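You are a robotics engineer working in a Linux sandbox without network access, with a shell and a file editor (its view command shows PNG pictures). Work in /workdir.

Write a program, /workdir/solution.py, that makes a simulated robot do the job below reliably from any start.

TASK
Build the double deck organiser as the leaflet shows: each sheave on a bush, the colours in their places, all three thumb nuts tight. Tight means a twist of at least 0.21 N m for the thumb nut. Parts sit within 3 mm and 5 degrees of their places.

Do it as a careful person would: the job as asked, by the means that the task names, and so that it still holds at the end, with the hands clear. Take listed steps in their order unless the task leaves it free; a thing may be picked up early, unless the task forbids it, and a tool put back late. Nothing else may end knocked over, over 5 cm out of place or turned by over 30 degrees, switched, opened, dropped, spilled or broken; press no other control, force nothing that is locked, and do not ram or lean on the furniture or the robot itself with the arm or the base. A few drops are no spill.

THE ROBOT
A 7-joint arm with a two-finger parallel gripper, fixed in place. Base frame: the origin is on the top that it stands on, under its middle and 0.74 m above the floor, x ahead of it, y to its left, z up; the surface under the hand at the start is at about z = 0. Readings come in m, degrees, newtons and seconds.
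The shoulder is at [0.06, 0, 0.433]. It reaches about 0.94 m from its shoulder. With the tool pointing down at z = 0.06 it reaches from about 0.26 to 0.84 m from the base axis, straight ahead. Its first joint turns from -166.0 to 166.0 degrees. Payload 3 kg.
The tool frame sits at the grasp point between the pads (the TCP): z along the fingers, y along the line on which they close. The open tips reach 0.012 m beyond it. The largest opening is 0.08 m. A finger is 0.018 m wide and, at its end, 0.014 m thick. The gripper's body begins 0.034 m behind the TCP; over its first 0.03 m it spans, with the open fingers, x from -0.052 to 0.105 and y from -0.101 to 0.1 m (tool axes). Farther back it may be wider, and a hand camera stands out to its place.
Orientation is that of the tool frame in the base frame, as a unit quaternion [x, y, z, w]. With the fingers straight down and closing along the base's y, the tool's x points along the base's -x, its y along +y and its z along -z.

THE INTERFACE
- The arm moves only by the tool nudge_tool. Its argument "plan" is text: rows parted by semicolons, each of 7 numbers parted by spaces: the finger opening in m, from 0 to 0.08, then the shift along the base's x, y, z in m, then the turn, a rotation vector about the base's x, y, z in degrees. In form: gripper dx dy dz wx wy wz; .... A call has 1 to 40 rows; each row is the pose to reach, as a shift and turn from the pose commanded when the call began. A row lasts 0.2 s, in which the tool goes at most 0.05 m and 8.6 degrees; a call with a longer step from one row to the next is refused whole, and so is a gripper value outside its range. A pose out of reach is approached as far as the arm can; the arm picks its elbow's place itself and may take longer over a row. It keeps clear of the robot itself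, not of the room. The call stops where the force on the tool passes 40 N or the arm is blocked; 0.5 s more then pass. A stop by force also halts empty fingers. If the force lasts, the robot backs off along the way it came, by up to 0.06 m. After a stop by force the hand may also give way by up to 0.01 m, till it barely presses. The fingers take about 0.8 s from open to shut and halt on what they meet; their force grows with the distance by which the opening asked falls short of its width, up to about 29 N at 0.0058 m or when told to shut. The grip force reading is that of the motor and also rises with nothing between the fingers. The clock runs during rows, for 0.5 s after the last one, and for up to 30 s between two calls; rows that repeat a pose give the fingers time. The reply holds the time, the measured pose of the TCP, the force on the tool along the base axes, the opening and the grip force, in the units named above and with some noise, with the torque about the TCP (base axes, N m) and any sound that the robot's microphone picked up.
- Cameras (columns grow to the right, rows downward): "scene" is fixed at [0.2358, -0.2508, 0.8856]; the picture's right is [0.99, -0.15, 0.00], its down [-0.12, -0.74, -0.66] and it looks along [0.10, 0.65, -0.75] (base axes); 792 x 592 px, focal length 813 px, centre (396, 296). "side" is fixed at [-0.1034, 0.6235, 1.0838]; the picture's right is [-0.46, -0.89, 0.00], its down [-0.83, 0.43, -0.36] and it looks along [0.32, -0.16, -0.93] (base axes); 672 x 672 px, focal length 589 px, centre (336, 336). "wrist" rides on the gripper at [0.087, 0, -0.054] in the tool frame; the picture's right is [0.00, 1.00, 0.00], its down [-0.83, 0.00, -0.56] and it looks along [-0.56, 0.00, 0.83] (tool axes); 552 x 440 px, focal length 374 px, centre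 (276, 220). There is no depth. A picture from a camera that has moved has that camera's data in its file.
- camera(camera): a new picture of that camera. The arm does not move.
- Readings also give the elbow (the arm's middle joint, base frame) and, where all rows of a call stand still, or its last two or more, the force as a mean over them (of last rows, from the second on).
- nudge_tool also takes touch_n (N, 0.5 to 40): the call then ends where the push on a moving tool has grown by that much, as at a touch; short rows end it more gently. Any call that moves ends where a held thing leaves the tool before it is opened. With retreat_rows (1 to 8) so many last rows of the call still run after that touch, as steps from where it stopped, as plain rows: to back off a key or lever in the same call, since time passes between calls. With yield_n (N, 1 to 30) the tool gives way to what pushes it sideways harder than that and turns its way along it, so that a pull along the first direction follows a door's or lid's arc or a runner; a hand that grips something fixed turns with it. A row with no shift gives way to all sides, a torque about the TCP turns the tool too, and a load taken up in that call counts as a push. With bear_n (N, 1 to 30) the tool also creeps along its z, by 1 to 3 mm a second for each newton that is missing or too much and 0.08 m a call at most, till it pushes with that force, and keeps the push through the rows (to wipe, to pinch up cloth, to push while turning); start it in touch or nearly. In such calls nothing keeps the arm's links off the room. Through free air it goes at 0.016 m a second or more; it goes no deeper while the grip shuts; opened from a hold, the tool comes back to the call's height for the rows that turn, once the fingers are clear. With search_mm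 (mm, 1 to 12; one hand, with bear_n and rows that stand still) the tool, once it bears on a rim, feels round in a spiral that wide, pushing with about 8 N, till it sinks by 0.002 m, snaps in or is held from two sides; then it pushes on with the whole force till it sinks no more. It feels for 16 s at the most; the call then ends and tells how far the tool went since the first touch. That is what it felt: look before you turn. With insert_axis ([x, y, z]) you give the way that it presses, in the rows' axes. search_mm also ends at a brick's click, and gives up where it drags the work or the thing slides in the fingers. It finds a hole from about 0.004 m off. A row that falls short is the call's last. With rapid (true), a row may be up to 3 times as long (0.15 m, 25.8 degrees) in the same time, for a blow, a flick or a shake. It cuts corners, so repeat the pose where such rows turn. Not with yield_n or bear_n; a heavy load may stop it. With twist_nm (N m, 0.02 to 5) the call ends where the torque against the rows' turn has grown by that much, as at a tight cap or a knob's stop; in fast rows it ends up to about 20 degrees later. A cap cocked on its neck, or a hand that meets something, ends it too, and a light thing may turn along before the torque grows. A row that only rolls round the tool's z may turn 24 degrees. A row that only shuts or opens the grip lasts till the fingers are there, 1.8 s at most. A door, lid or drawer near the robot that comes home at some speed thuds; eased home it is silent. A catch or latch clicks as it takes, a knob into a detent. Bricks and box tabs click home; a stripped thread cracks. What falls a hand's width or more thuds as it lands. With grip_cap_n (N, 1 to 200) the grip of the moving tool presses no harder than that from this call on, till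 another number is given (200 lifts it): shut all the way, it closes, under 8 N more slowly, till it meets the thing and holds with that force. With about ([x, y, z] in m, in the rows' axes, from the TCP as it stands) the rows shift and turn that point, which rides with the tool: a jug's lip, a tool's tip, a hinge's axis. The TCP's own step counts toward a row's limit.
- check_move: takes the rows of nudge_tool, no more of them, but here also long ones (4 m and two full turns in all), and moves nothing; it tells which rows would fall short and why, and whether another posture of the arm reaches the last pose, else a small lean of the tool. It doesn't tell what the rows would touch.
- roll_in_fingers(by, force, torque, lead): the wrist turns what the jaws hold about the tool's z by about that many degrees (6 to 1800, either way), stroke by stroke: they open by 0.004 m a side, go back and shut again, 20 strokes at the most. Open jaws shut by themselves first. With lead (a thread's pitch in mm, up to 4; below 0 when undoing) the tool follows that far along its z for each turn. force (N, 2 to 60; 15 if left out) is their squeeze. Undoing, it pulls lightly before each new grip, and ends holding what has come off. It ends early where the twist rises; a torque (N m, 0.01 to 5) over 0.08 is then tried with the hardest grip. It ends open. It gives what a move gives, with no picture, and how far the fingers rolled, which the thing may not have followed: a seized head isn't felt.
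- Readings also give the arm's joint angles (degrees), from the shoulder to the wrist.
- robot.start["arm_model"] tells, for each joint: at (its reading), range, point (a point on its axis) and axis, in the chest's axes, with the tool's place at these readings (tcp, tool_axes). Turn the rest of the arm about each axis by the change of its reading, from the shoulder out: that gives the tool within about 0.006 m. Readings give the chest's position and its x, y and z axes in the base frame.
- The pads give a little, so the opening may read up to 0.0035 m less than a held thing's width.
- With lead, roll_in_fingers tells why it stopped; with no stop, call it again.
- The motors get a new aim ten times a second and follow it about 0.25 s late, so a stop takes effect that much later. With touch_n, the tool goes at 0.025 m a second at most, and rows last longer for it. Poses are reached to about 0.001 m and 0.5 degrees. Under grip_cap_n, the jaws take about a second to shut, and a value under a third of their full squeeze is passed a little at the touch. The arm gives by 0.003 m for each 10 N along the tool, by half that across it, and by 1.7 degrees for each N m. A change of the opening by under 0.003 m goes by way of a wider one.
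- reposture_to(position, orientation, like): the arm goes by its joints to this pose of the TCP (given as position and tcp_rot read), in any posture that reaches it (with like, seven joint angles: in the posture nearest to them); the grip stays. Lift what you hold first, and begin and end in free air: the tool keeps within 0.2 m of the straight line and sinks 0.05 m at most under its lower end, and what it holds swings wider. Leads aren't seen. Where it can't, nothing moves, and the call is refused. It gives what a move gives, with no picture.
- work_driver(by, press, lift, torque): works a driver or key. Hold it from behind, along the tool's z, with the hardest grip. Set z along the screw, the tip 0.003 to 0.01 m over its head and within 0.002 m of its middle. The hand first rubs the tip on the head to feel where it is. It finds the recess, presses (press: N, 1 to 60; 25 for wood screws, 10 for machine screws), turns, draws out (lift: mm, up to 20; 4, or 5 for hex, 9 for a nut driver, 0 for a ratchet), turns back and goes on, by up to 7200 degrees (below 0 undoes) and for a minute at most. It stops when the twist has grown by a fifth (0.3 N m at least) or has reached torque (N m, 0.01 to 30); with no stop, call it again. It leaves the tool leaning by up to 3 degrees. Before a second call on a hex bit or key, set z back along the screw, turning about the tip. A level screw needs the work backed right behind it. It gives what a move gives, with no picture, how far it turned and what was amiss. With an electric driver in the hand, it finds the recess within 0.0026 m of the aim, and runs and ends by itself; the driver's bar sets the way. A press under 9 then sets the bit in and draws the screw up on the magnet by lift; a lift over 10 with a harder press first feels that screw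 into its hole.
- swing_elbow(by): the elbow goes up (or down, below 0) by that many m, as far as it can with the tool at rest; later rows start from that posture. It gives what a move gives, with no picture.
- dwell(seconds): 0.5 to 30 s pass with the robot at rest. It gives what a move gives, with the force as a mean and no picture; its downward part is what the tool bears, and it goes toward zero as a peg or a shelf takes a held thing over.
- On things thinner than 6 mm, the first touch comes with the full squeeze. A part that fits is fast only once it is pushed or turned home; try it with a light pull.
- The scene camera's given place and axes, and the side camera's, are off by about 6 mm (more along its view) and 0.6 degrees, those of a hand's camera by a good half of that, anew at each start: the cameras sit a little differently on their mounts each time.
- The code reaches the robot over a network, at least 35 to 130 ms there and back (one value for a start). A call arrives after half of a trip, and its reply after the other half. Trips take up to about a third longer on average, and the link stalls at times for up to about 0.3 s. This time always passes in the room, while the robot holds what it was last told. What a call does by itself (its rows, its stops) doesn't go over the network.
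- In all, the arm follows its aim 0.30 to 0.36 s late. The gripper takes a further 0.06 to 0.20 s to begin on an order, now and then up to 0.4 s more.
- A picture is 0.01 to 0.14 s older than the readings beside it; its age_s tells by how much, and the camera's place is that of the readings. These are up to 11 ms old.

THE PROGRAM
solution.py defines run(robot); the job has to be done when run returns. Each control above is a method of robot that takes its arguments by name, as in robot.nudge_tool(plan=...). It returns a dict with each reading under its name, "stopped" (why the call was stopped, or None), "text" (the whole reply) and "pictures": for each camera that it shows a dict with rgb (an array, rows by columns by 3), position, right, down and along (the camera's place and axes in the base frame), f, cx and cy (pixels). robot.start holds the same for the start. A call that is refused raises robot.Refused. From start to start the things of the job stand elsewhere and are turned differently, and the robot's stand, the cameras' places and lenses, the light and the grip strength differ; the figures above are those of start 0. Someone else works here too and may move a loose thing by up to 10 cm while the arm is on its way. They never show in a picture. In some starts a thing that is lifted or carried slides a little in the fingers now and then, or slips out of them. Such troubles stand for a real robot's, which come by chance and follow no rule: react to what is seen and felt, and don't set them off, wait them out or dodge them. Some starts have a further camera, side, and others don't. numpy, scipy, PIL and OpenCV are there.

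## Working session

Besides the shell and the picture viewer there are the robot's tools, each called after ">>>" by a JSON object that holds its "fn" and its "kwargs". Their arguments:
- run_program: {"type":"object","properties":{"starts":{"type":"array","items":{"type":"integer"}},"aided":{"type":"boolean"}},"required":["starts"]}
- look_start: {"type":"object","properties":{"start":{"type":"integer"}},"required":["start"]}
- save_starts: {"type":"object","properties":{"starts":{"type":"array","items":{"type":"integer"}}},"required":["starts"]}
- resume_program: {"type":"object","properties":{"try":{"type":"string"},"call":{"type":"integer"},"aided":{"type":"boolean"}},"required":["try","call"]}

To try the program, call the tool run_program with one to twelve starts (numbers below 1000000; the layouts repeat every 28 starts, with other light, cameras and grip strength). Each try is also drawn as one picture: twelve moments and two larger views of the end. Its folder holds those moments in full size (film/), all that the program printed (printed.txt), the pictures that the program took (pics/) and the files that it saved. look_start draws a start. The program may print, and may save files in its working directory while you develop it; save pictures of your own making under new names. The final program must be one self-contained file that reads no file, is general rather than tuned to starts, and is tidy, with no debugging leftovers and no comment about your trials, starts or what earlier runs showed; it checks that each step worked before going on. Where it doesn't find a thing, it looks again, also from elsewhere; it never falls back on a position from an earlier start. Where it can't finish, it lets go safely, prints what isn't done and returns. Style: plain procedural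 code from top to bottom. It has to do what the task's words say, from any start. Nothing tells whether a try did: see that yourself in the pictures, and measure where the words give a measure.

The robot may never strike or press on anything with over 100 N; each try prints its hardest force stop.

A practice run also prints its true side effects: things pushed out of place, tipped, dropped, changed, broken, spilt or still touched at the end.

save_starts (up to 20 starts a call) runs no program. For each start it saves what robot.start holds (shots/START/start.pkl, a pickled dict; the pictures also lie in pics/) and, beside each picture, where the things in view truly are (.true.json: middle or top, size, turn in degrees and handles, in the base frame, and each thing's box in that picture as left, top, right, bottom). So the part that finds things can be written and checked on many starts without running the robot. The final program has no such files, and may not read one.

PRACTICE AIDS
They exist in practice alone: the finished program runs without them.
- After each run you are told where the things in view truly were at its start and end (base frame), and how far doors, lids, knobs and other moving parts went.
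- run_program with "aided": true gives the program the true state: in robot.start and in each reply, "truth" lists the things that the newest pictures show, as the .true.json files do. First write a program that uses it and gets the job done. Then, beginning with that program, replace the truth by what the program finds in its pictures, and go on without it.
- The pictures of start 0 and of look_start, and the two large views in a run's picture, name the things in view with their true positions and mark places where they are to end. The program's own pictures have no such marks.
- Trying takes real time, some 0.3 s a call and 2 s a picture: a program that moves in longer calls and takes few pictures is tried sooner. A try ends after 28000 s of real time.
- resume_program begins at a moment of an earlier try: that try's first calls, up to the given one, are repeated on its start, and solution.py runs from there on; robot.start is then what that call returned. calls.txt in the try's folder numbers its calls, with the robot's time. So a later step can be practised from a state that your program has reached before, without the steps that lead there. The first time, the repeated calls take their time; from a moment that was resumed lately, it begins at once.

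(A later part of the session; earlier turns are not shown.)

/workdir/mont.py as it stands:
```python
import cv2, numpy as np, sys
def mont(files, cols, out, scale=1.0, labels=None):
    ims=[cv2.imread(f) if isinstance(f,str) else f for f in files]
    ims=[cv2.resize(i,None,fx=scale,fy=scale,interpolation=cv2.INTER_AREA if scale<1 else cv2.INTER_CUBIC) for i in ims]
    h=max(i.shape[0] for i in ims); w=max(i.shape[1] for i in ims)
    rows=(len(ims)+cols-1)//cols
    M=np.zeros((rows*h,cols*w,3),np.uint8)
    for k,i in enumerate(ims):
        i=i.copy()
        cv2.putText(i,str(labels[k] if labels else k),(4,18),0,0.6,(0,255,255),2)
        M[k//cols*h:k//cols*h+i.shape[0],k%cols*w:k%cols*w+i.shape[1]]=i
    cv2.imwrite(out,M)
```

View /workdir/v/wr0.png

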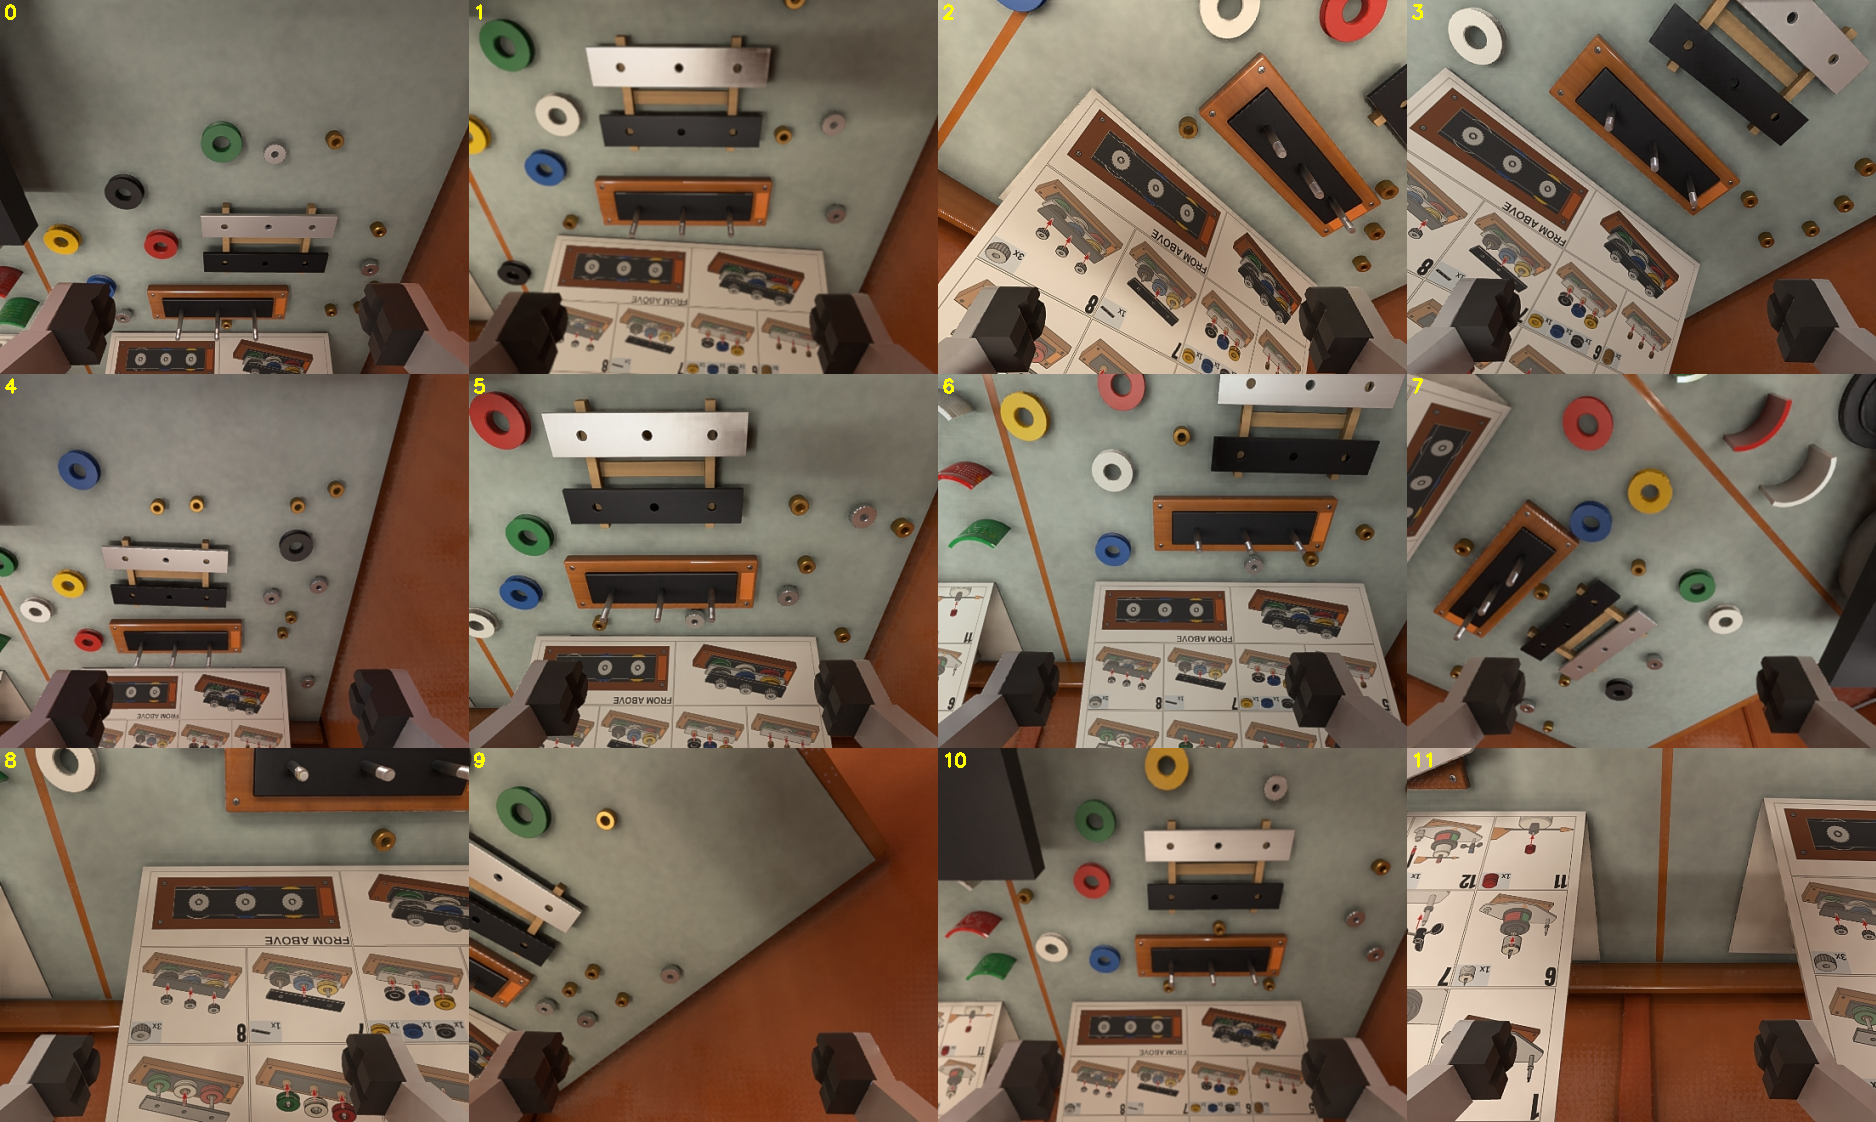

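View /workdir/v/sd0.png

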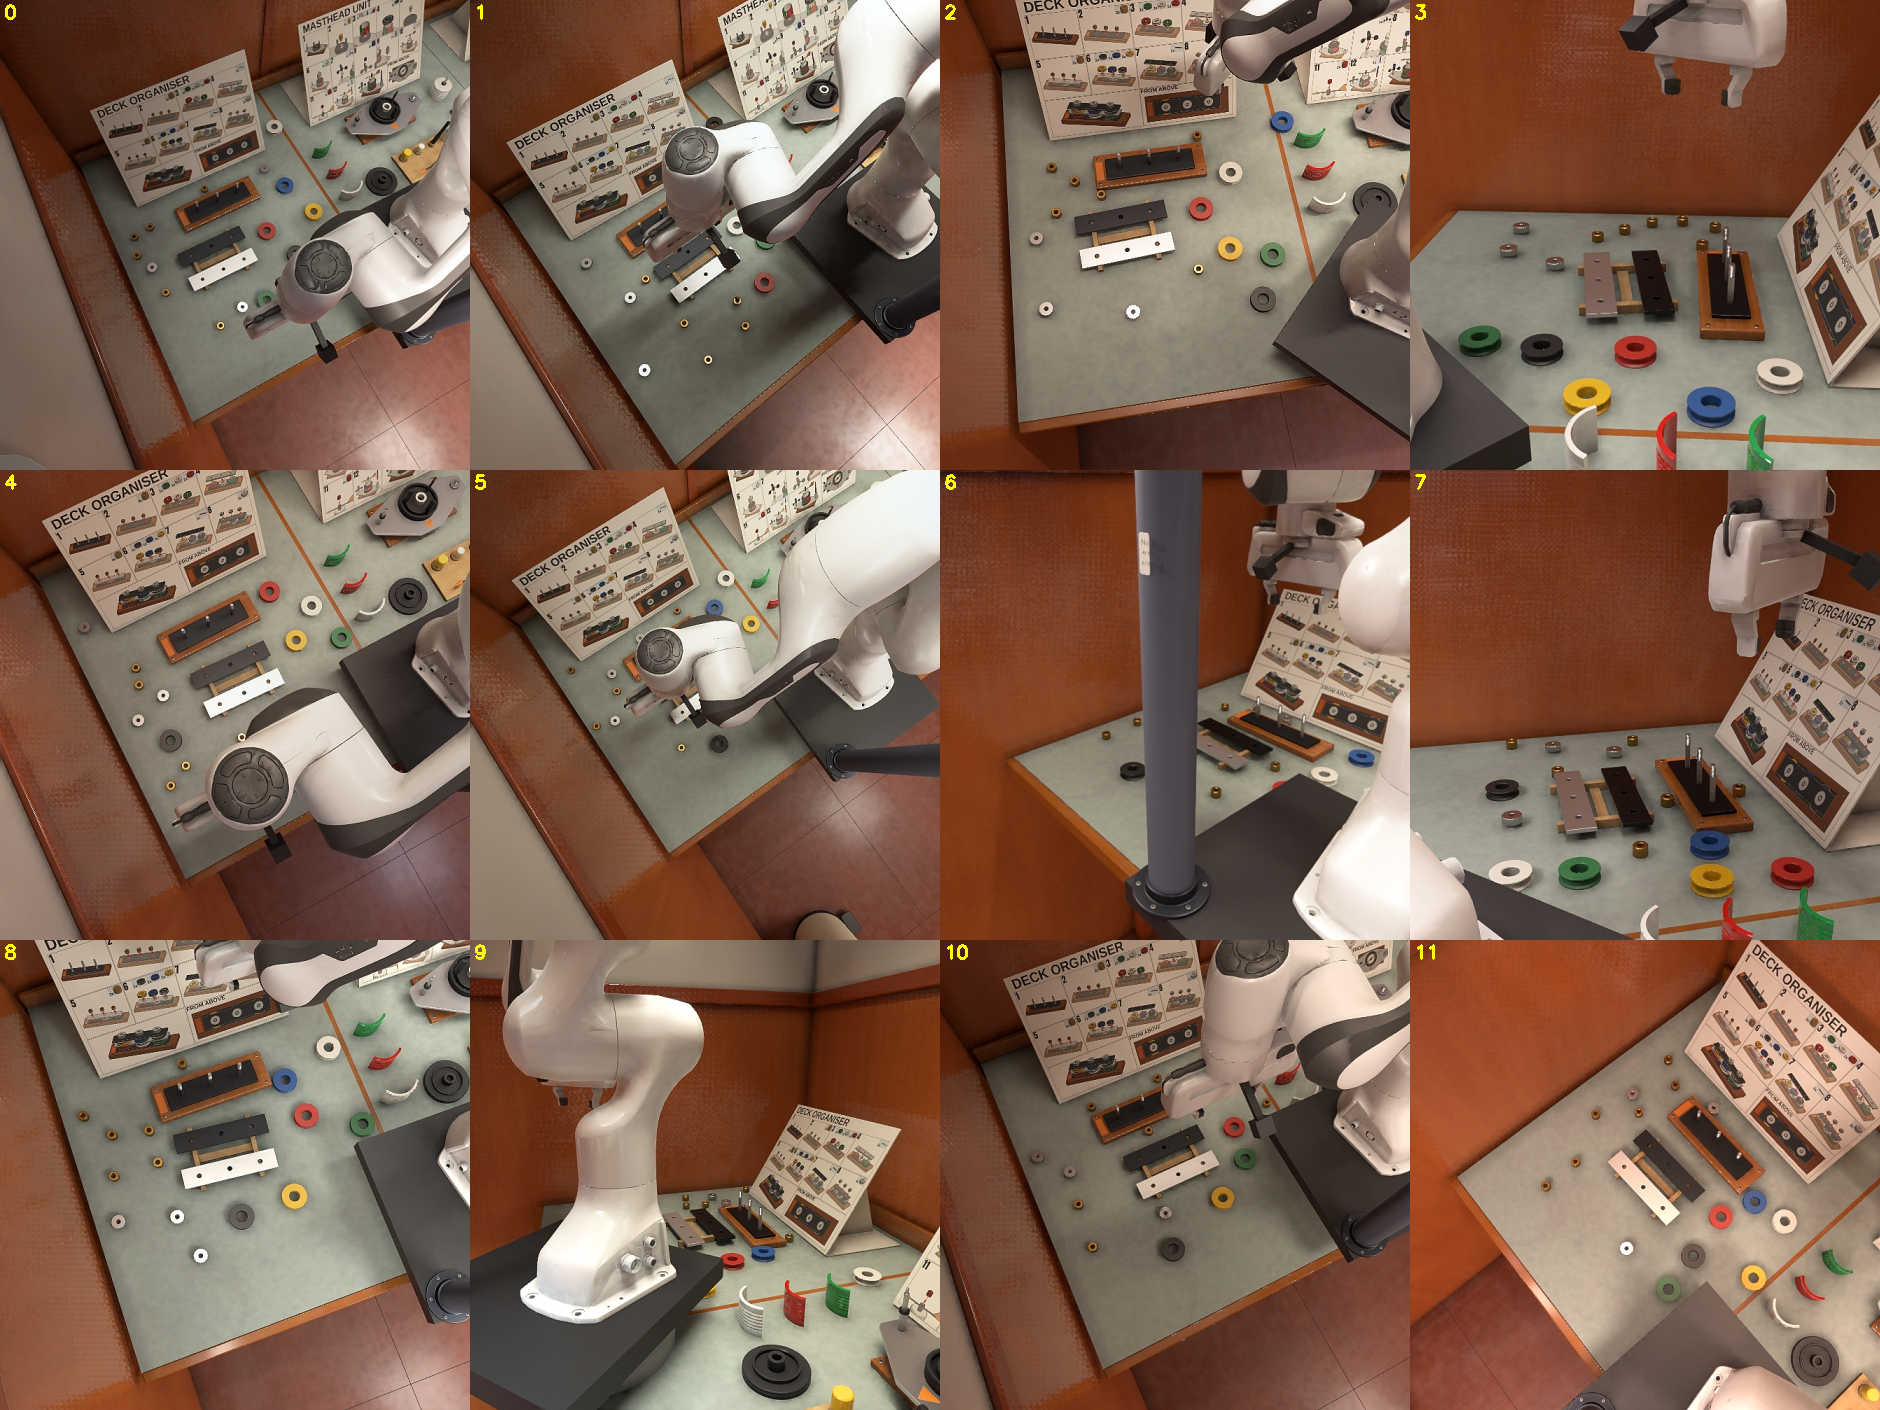

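```bash
cd /workdir; python3 -c "
import cv2
a=cv2.imread('shots/8/pics/000_wrist.png'); a=cv2.rotate(a,cv2.ROTATE_180); cv2.imwrite('v/a.png',cv2.resize(a,None,fx=2.5,fy=2.5,interpolation=cv2.INTER_CUBIC))
a=cv2.imread('shots/4/pics/000_side.png')[:260,40:420]; cv2.imwrite('v/b.png',cv2.resize(a,None,fx=4,fy=4,interpolation=cv2.INTER_CUBIC))
"
```

```text
(no output)
```

View /workdir/v/a.png

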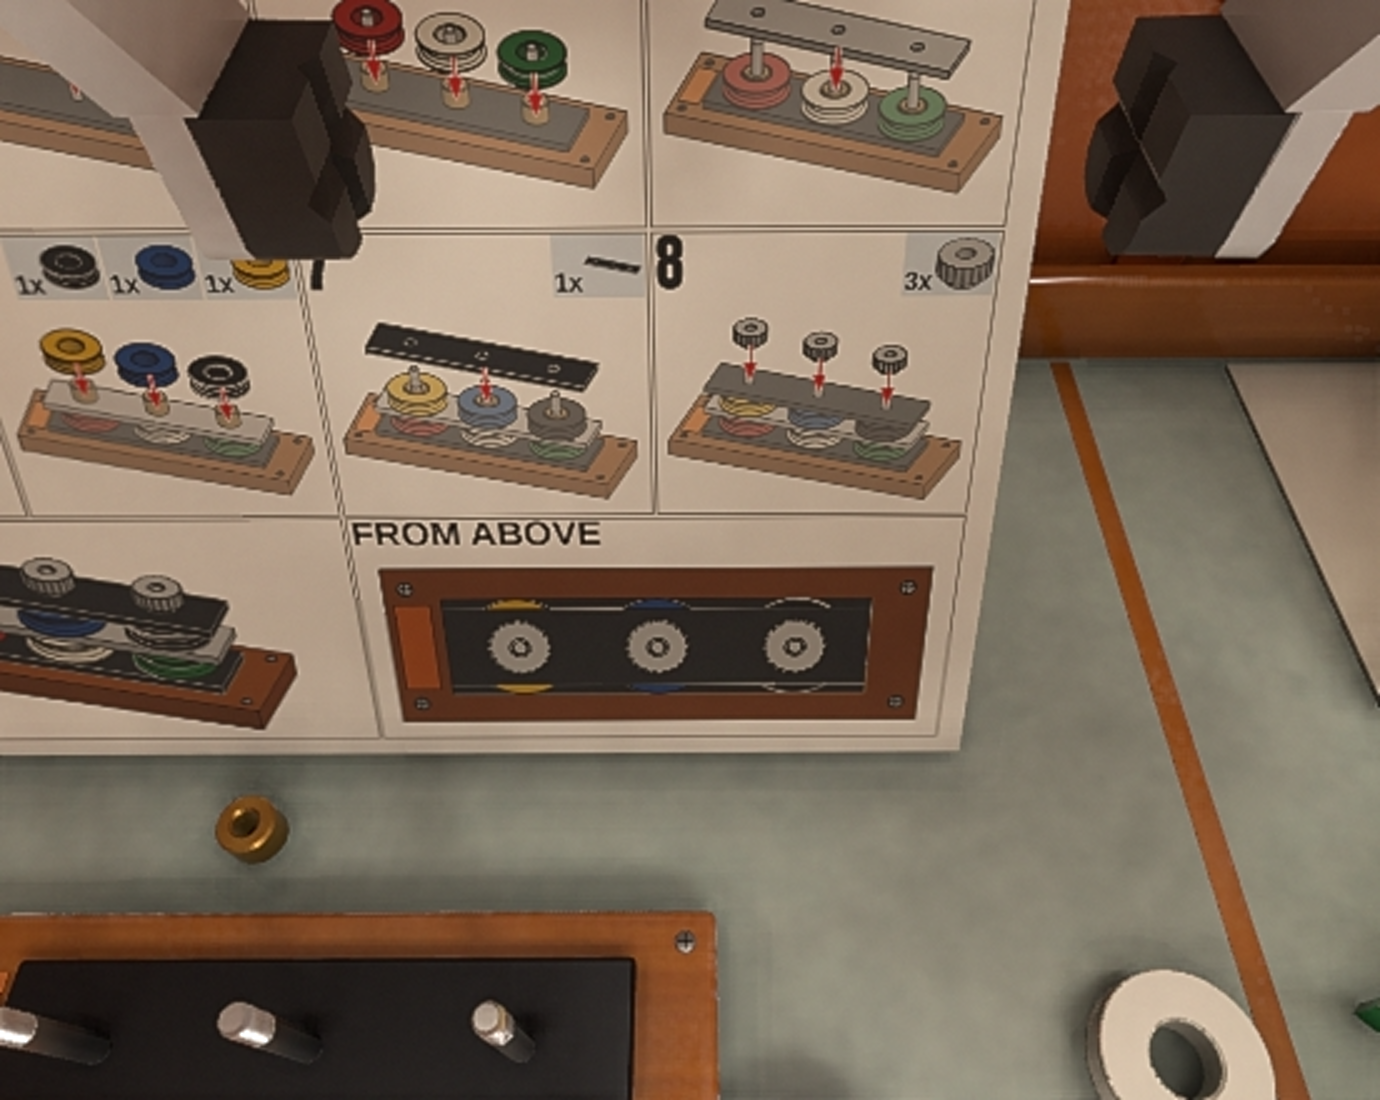

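View /workdir/v/b.png

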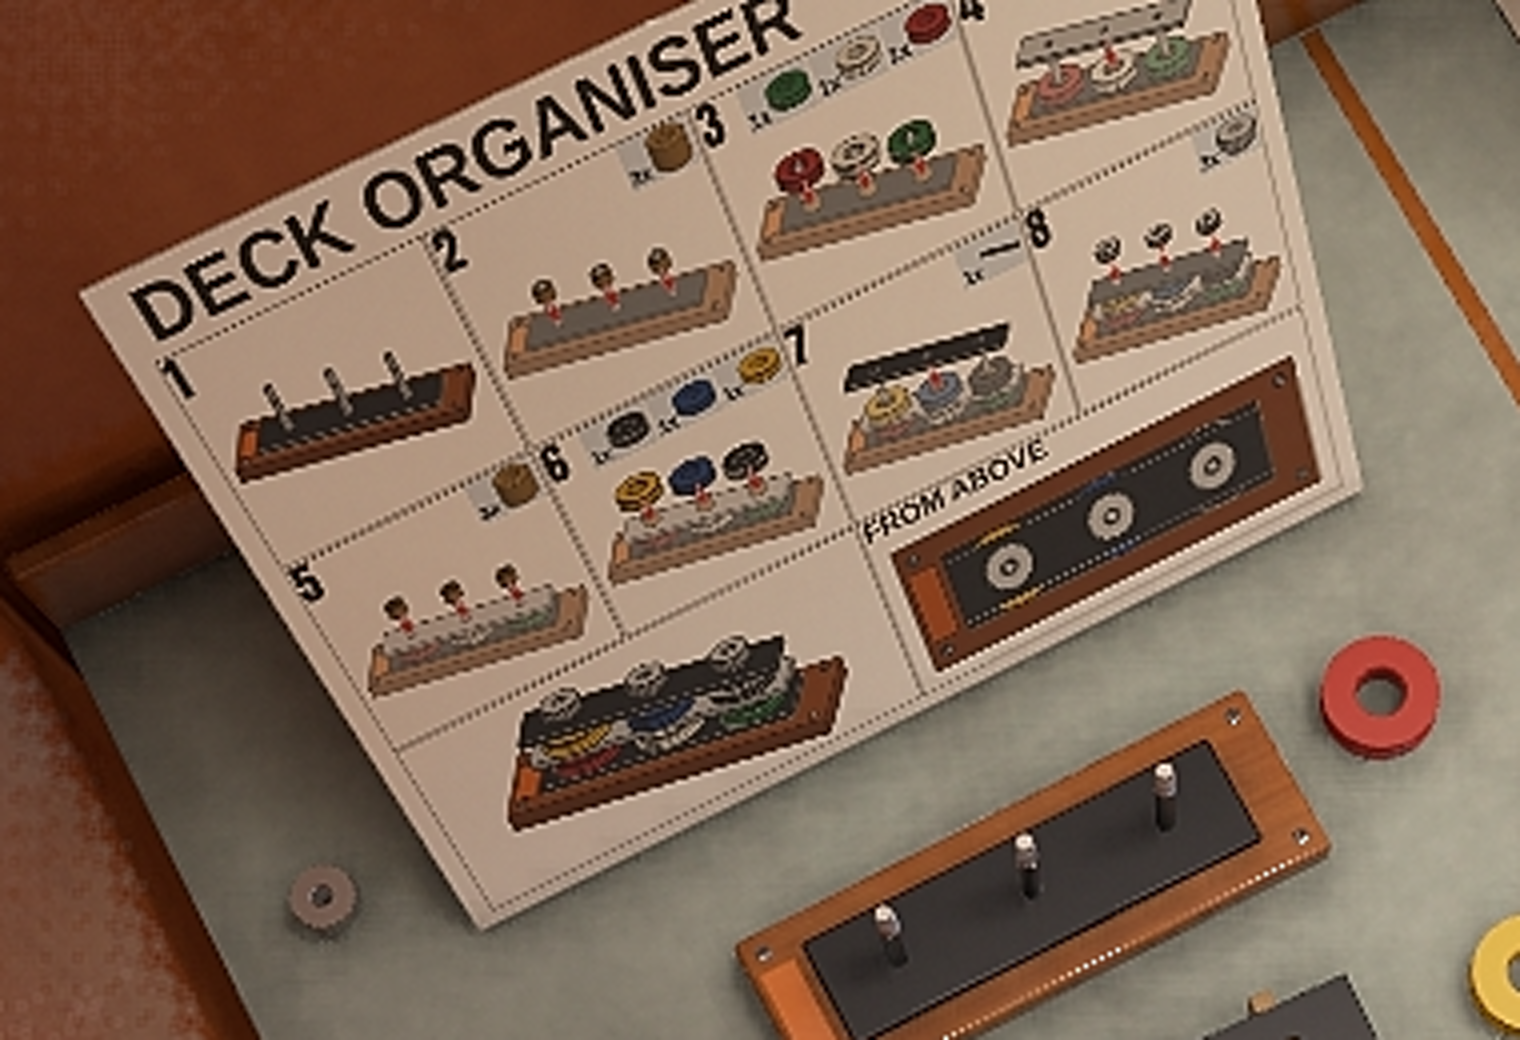

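>>> {"fn": "look_start", "kwargs": {"start": 3}}

```text
clock: 0.0
position: [0.4845, 0.0224, 0.2972]
tcp_rot: [0.0, 1.0, 0.0, 0.0]
force: [0.3, -0.4, 0.6]
ft_torque: [0.0, -0.01, 0.01]
opening: 0.0798
gripper_force: 0.1
joint angles: [0.4, -8.1, 2.7, 150.4, 0.6, 37.7, 2.6]
elbow: [0.0958, 0.0066, 0.7588]
chest position: [-0.0, 0.0001, 0.433]
chest axes: [[1.0, -0.0002, 0.0], [0.0002, 1.0, 0.0], [0.0, 0.0, 1.0]]
pictures: runs/003_start3/pics/000_scene.png, runs/003_start3/pics/000_wrist.png, runs/003_start3/pics/000_side.png
```

```bash
cd /workdir; cat > lib0.py <<'E'
import pickle,json,numpy as np,cv2
def load(i):
    s=pickle.load(open(f'/workdir/shots/{i}/start.pkl','rb'))
    T={}
    for c in s['pictures']:
        for t in json.load(open(f'/workdir/shots/{i}/pics/000_{c}.true.json'))['things']:
            T[(t['name'],tuple(t['centre']))]=t
    return s,list(T.values())
def proj(p,X):
    d=np.asarray(X,float)-p['position']
    z=d@p['along']
    return np.stack([p['cx']+p['f']*(d@p['right'])/z,p['cy']+p['f']*(d@p['down'])/z],-1)
def plane(p,o,ex,ey,w,h):
    u,v=np.meshgrid(np.arange(w),np.arange(h))
    X=np.asarray(o)+u[...,None]*np.asarray(ex)+v[...,None]*np.asarray(ey)
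    m=proj(p,X).astype(np.float32)
    return cv2.remap(np.ascontiguousarray(p['rgb'][...,::-1]),m[...,0],m[...,1],cv2.INTER_LINEAR)
E
python3 - <<'E'
from lib0 import *
from mont import *
ims=[];lf=[]
for i in range(28):
    s,T=load(i)
    m=[t for t in T if t['name']=='middle plate'][0]; c=[t for t in T if t['name']=='cover plate'][0]
    f=np.array(c['centre'])-m['centre']; f/=np.linalg.norm(f); l=np.array([-f[1],f[0],0])
    o=np.array(c['centre']); o[2]=0.01
    r=0.002
    im=plane(s['pictures']['scene'],o+0.45*f+0.4*l,-l*r,-f*r,450,450)
    rb=-o; cv2.circle(im,(int((0.4-rb@l)/r),int((0.45-rb@f)/r)),5,(0,0,255),-1)
    ims.append(im)
mont(ims[:12],4,'v/t0.png'); mont(ims[12:],4,'v/t1.png',1,list(range(12,28)))
E
```

```text
(no output)
```

View /workdir/v/t0.png

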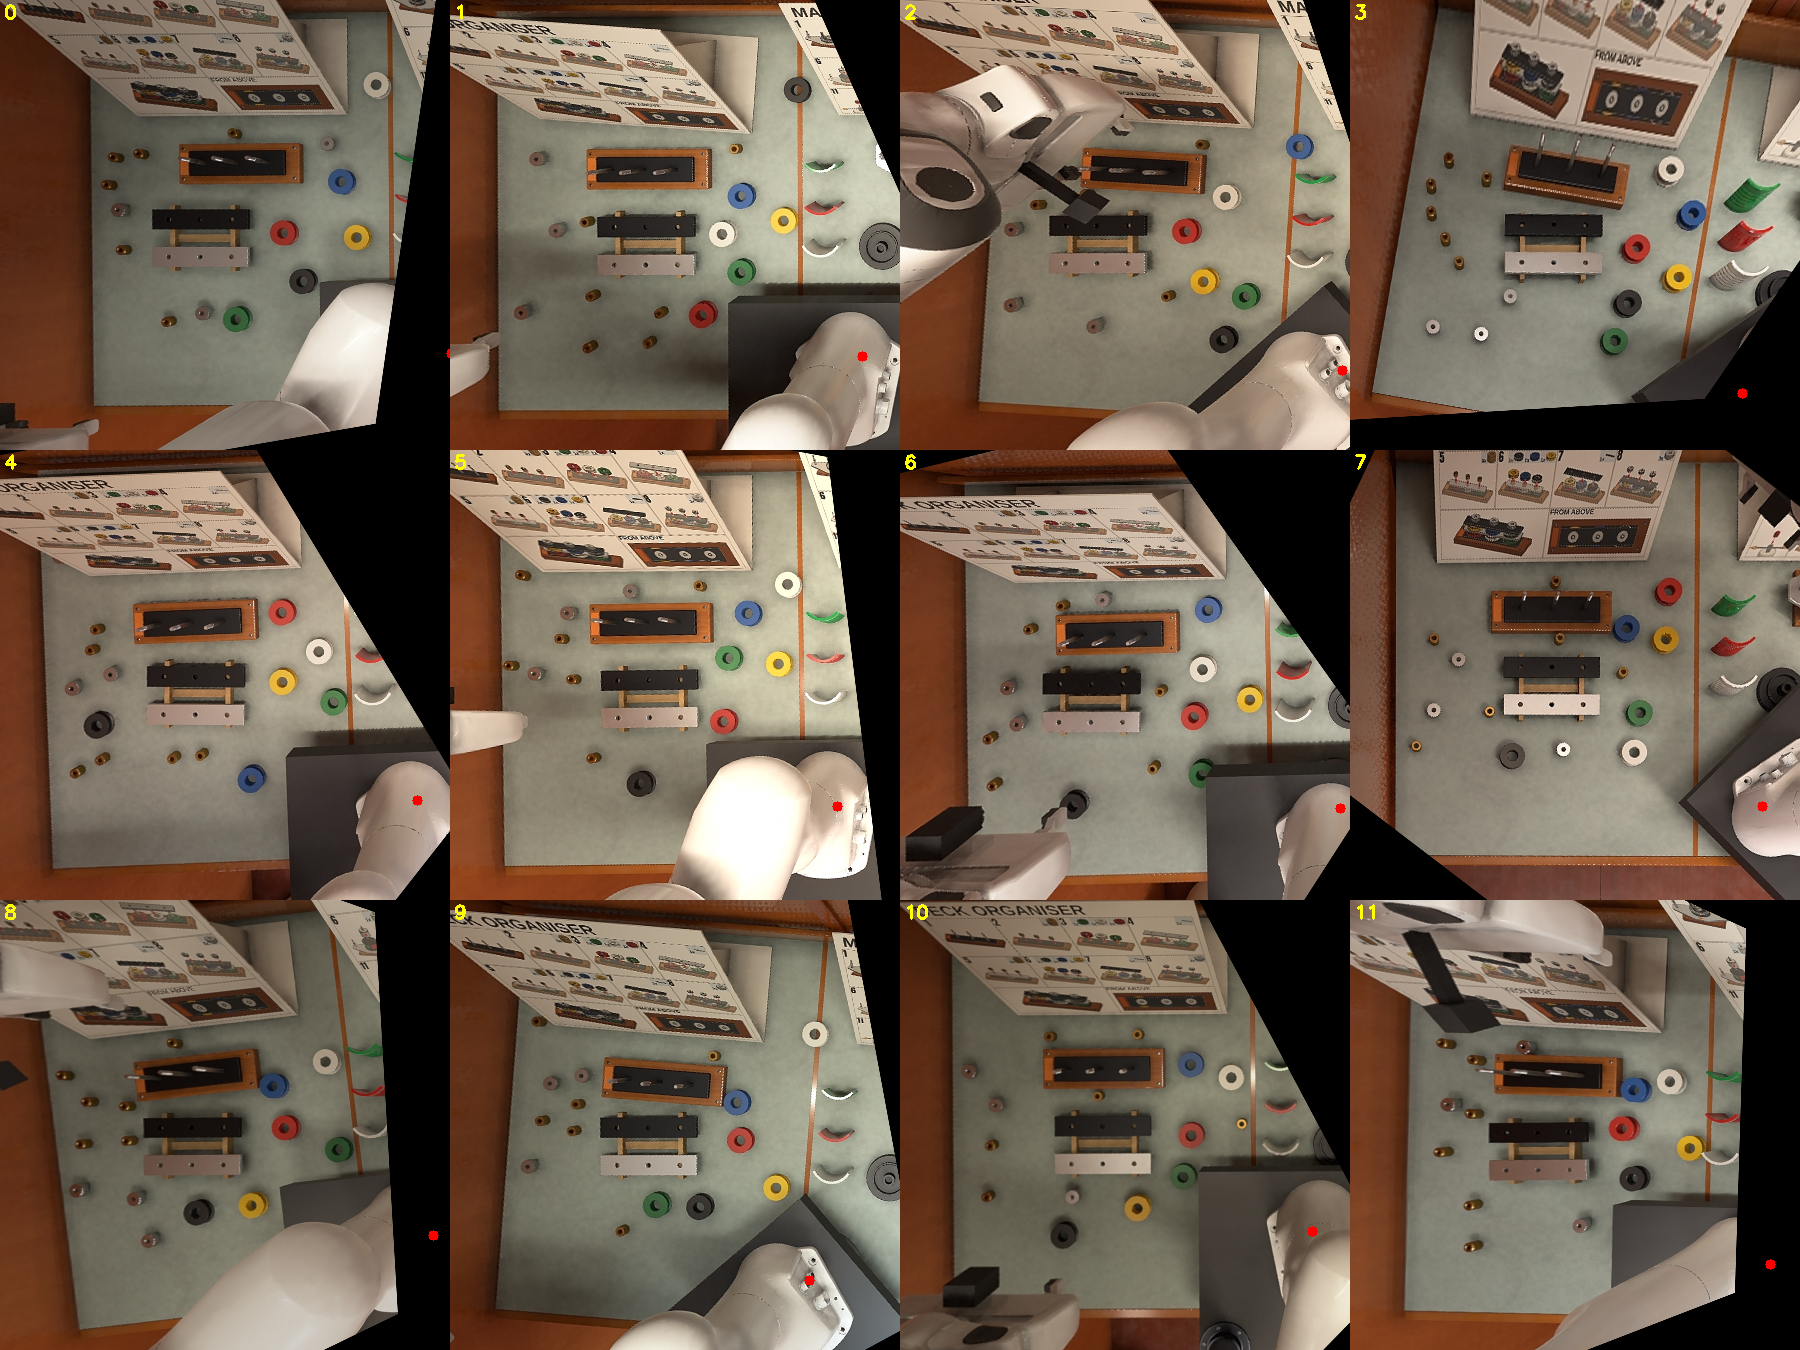

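View /workdir/v/t1.png

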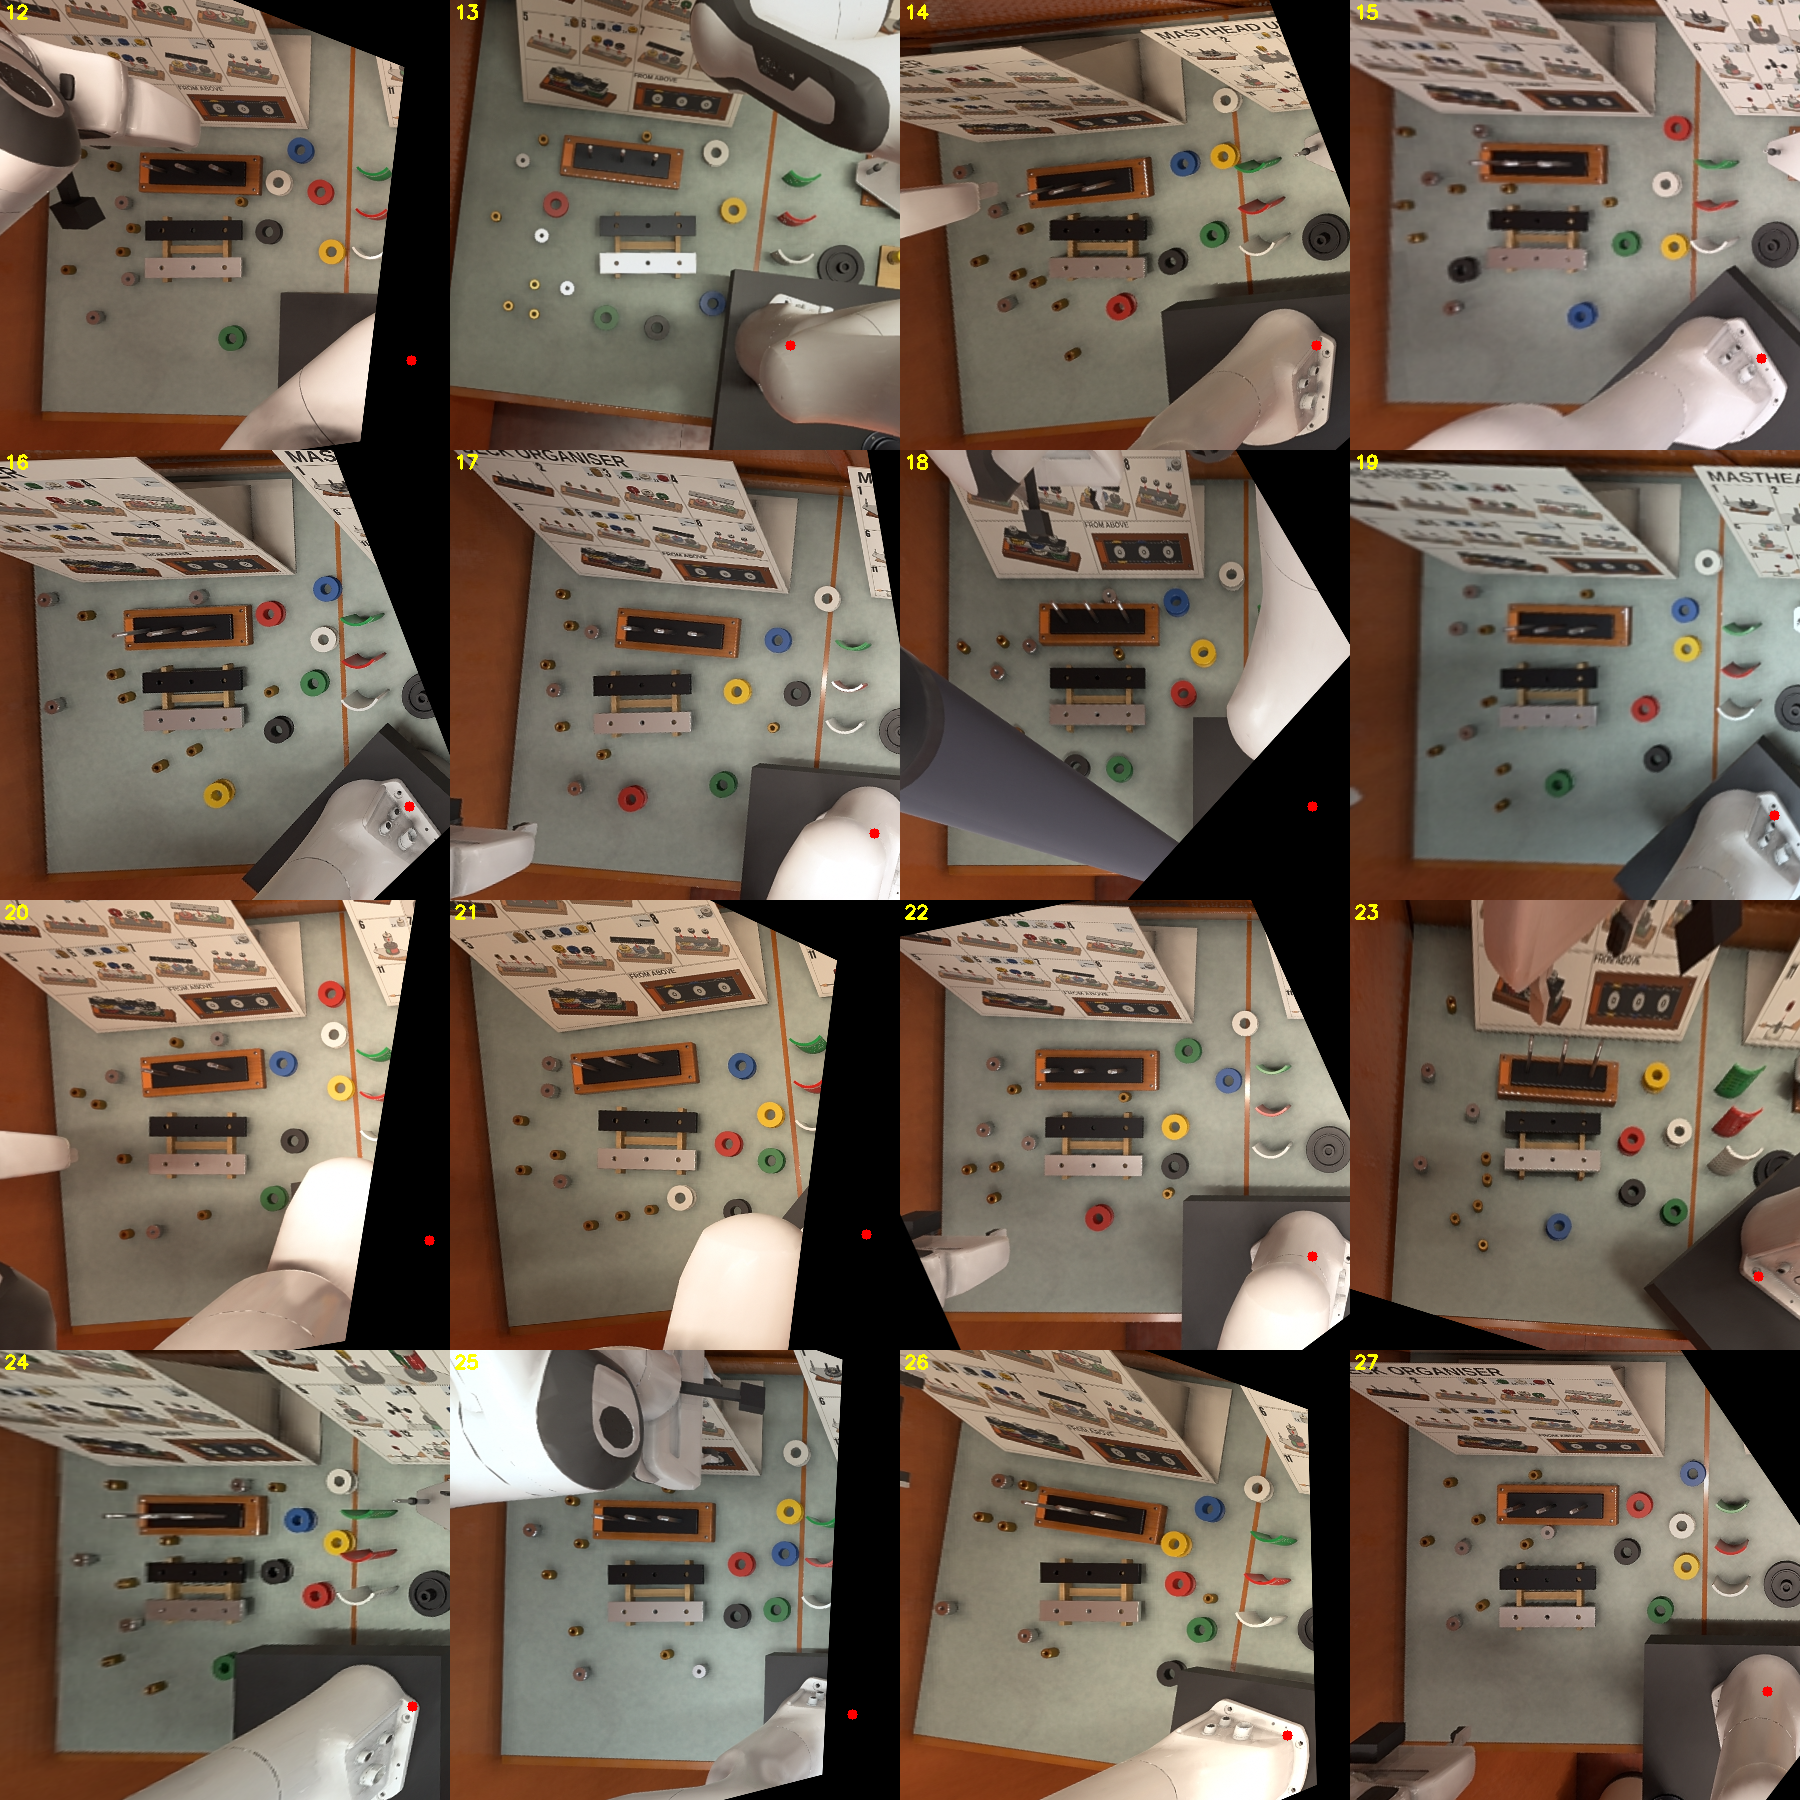

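View /workdir/runs/003_start3/pics/000_side.png

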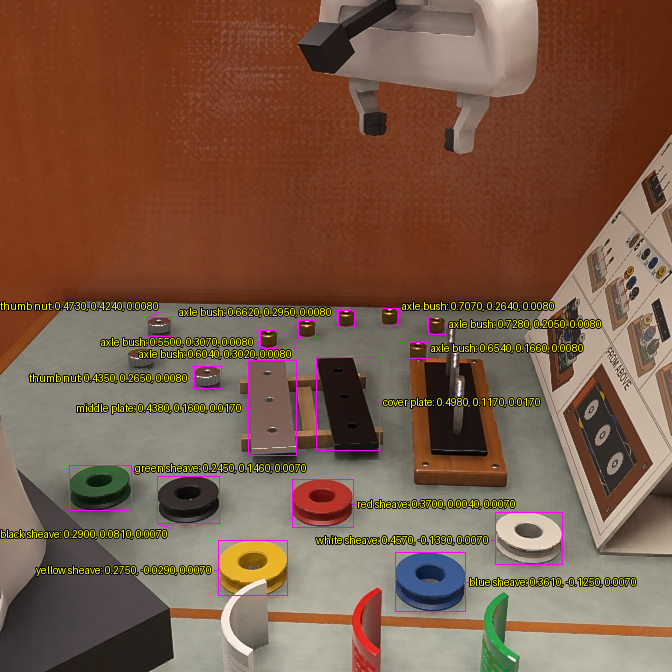

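```bash
cd /workdir; python3 - <<'E'
from lib0 import *
for i in range(28):
    s,T=load(i)
    d=[(round(np.hypot(t['centre'][0]-0.06,t['centre'][1]),3),t['name'],t['centre'][:2]) for t in T]
    d.sort()
    print(i,d[0],d[1],d[-1], set(t['foot_top_z'][0] for t in T))
E
cat > solution.py <<'E'
import numpy as np, time, pickle
from scipy.spatial.transform import Rotation as Rot
def run(robot):
    st={'r':robot.start}
    def down(yaw): return Rot.from_euler('z',yaw,degrees=True)*Rot.from_quat([0,1,0,0])
    def go(p,R,g=0.08,**k):
        r=st['r']; d=np.array(p)-r['position']; w=(R*Rot.from_quat(r['tcp_rot']).inv()).as_rotvec(degrees=True)
        n=int(max(1,np.ceil(np.linalg.norm(d)/0.04),np.ceil(np.linalg.norm(w)/8)))
        rows=[f"{g} "+" ".join(f"{v:.5f}" for v in np.r_[d,w]*min(1,(i+1)/n)) for i in range(n+2)]
        t=time.time(); st['r']=robot.nudge_tool(plan=";".join(rows),**k)
        print('go',np.round(p,4),round(time.time()-t,2),list(st['r'].get('pictures',{})),st['r']['text'].replace('\n',' | '))
    log=[]
    def pic(c='wrist'):
        t=time.time(); r=robot.camera(camera=c); print('pic',round(time.time()-t,2),list(r.keys())); log.append(r)
    go([0.25,0.45,0.35],down(0)); pic()
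    go([0.33,0.45,0.2],down(0)); pic()
    go([0.37,0.45,0.13],down(0)); pic()
    go([0.37,0.45,0.13],down(0),0.02); pic()
    go([0.37,0.45,0.13],down(0),0.0); pic();pic('side');pic('scene')
    go([0.33,0.45,0.13],down(45)); pic()
    go([0.33,0.45,0.13],down(90)); pic();pic('scene')
    go([0.25,0.5,0.13],down(90)); pic()
    go([0.25,0.5,0.13],down(0)); pic()
    go([0.236,0.342,0.1],down(0)); pic()
    go([0.236,0.342,0.04],down(0)); pic()
    go([0.236,0.342,0.13],down(0))
    go([0.061,0.574,0.13],down(0)); pic()
    go([0.061,0.574,0.04],down(0)); pic(); pic('scene')
    go([0.061,0.574,0.014],down(0),0.04); pic()
    go([0.061,0.574,0.014],down(0),0.0); pic()
    go([0.061,0.574,0.1],down(0),0.0); pic()
    print(robot.check_move(plan="0 0.1 0 0 0 0 0; 0 -0.1 -0.5 0 0 0 0"))
    print([a for a in dir(robot) if not a.startswith('_')])
    pickle.dump(log,open('log.pkl','wb'))
E
```

```text
0 (np.float64(0.256), 'yellow sheave', [0.226, 0.195]) (np.float64(0.314), 'black sheave', [0.14, 0.304]) (np.float64(0.754), 'axle bush', [0.39, 0.678]) {0.0, 0.014}
1 (np.float64(0.264), 'yellow sheave', [0.272, 0.158]) (np.float64(0.268), 'green sheave', [0.17, 0.244]) (np.float64(0.726), 'thumb nut', [0.395, 0.644]) {0.0, 0.014}
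2 (np.float64(0.188), 'green sheave', [0.242, 0.048]) (np.float64(0.202), 'black sheave', [0.207, 0.138]) (np.float64(0.694), 'axle bush', [0.734, 0.164]) {0.0, 0.014}
3 (np.float64(0.217), 'yellow sheave', [0.275, -0.029]) (np.float64(0.236), 'green sheave', [0.245, 0.146]) (np.float64(0.699), 'axle bush', [0.728, 0.205]) {0.0, 0.014}
4 (np.float64(0.215), 'green sheave', [0.205, 0.159]) (np.float64(0.308), 'white sheave', [0.307, 0.184]) (np.float64(0.698), 'thumb nut', [0.252, 0.671]) {0.0, 0.014}
5 (np.float64(0.26), 'yellow sheave', [0.29, 0.121]) (np.float64(0.262), 'red sheave', [0.177, 0.234]) (np.float64(0.757), 'axle bush', [0.475, 0.633]) {0.0, 0.014}
6 (np.float64(0.243), 'yellow sheave', [0.238, 0.165]) (np.float64(0.265), 'green sheave', [0.092, 0.263]) (np.float64(0.691), 'axle bush', [0.173, 0.682]) {0.0, 0.014}
7 (np.float64(0.257), 'white sheave', [0.116, -0.251]) (np.float64(0.299), 'green sheave', [0.052, -0.299]) (np.float64(0.715), 'axle bush', [0.239, -0.692]) {0.0, 0.014}
8 (np.float64(0.211), 'green sheave', [0.194, 0.163]) (np.float64(0.325), 'red sheave', [0.25, 0.264]) (np.float64(0.772), 'axle bush', [0.405, 0.691]) {0.0, 0.014}
9 (np.float64(0.148), 'yellow sheave', [0.191, -0.069]) (np.float64(0.213), 'black sheave', [0.26, 0.073]) (np.float64(0.694), 'axle bush', [0.75, 0.078]) {0.0, 0.014}
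10 (np.float64(0.216), 'axle bush', [0.214, 0.151]) (np.float64(0.273), 'green sheave', [0.109, 0.269]) (np.float64(0.741), 'thumb nut', [0.321, 0.694]) {0.0, 0.014}
11 (np.float64(0.237), 'yellow sheave', [0.237, 0.158]) (np.float64(0.255), 'green sheave', [0.089, 0.253]) (np.float64(0.75), 'axle bush', [0.433, 0.651]) {0.0, 0.014}
12 (np.float64(0.228), 'yellow sheave', [0.225, 0.158]) (np.float64(0.338), 'red sheave', [0.344, 0.184]) (np.float64(0.758), 'axle bush', [0.412, 0.671]) {0.0, 0.014}
13 (np.float64(0.122), 'blue sheave', [0.161, -0.068]) (np.float64(0.205), 'black sheave', [0.265, -0.006]) (np.float64(0.593), 'thumb nut', [0.57, -0.303]) {0.0, 0.014}
14 (np.float64(0.264), 'green sheave', [0.247, 0.187]) (np.float64(0.309), 'black sheave', [0.201, 0.275]) (np.float64(0.769), 'thumb nut', [0.421, 0.679]) {0.0, 0.014}
15 (np.float64(0.209), 'yellow sheave', [0.266, -0.037]) (np.float64(0.279), 'green sheave', [0.337, 0.029]) (np.float64(0.766), 'axle bush', [0.802, 0.189]) {0.0, 0.014}
16 (np.float64(0.247), 'black sheave', [0.298, 0.066]) (np.float64(0.254), 'green sheave', [0.309, -0.051]) (np.float64(0.767), 'thumb nut', [0.805, 0.181]) {0.0, 0.014}
17 (np.float64(0.262), 'axle bush', [0.204, 0.219]) (np.float64(0.281), 'black sheave', [0.276, 0.179]) (np.float64(0.759), 'axle bush', [0.431, 0.662]) {0.0, 0.014}
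18 (np.float64(0.309), 'red sheave', [0.234, 0.255]) (np.float64(0.335), 'yellow sheave', [0.317, 0.215]) (np.float64(0.75), 'axle bush', [0.328, 0.7]) {0.0, 0.014}
19 (np.float64(0.212), 'black sheave', [0.25, 0.093]) (np.float64(0.282), 'red sheave', [0.339, 0.042]) (np.float64(0.701), 'thumb nut', [0.748, 0.133]) {0.0, 0.014}
20 (np.float64(0.304), 'black sheave', [0.226, 0.255]) (np.float64(0.306), 'yellow sheave', [0.324, 0.154]) (np.float64(0.741), 'axle bush', [0.355, 0.68]) {0.0, 0.014}
21 (np.float64(0.241), 'black sheave', [0.128, -0.231]) (np.float64(0.248), 'green sheave', [0.007, -0.242]) (np.float64(0.704), 'axle bush', [0.258, -0.676]) {0.0, 0.014}
22 (np.float64(0.291), 'axle bush', [0.131, 0.282]) (np.float64(0.298), 'black sheave', [0.185, 0.27]) (np.float64(0.687), 'axle bush', [0.176, 0.677]) {0.0, 0.014}
23 (np.float64(0.156), 'green sheave', [0.212, 0.033]) (np.float64(0.248), 'black sheave', [0.298, 0.071]) (np.float64(0.766), 'axle bush', [0.82, 0.096]) {0.0, 0.014}
24 (np.float64(0.248), 'red sheave', [0.216, 0.193]) (np.float64(0.302), 'yellow sheave', [0.322, 0.151]) (np.float64(0.711), 'axle bush', [0.435, 0.604]) {0.0, 0.014}
25 (np.float64(0.232), 'green sheave', [0.173, -0.203]) (np.float64(0.269), 'black sheave', [0.253, -0.188]) (np.float64(0.705), 'thumb nut', [0.672, -0.35]) {0.0, 0.014}
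26 (np.float64(0.202), 'black sheave', [0.242, -0.088]) (np.float64(0.228), 'green sheave', [0.197, -0.182]) (np.float64(0.83), 'axle bush', [0.694, -0.536]) {0.0, 0.014}
27 (np.float64(0.242), 'green sheave', [0.166, 0.217]) (np.float64(0.255), 'yellow sheave', [0.254, 0.165]) (np.float64(0.735), 'axle bush', [0.416, 0.643]) {0.0, 0.014}
```

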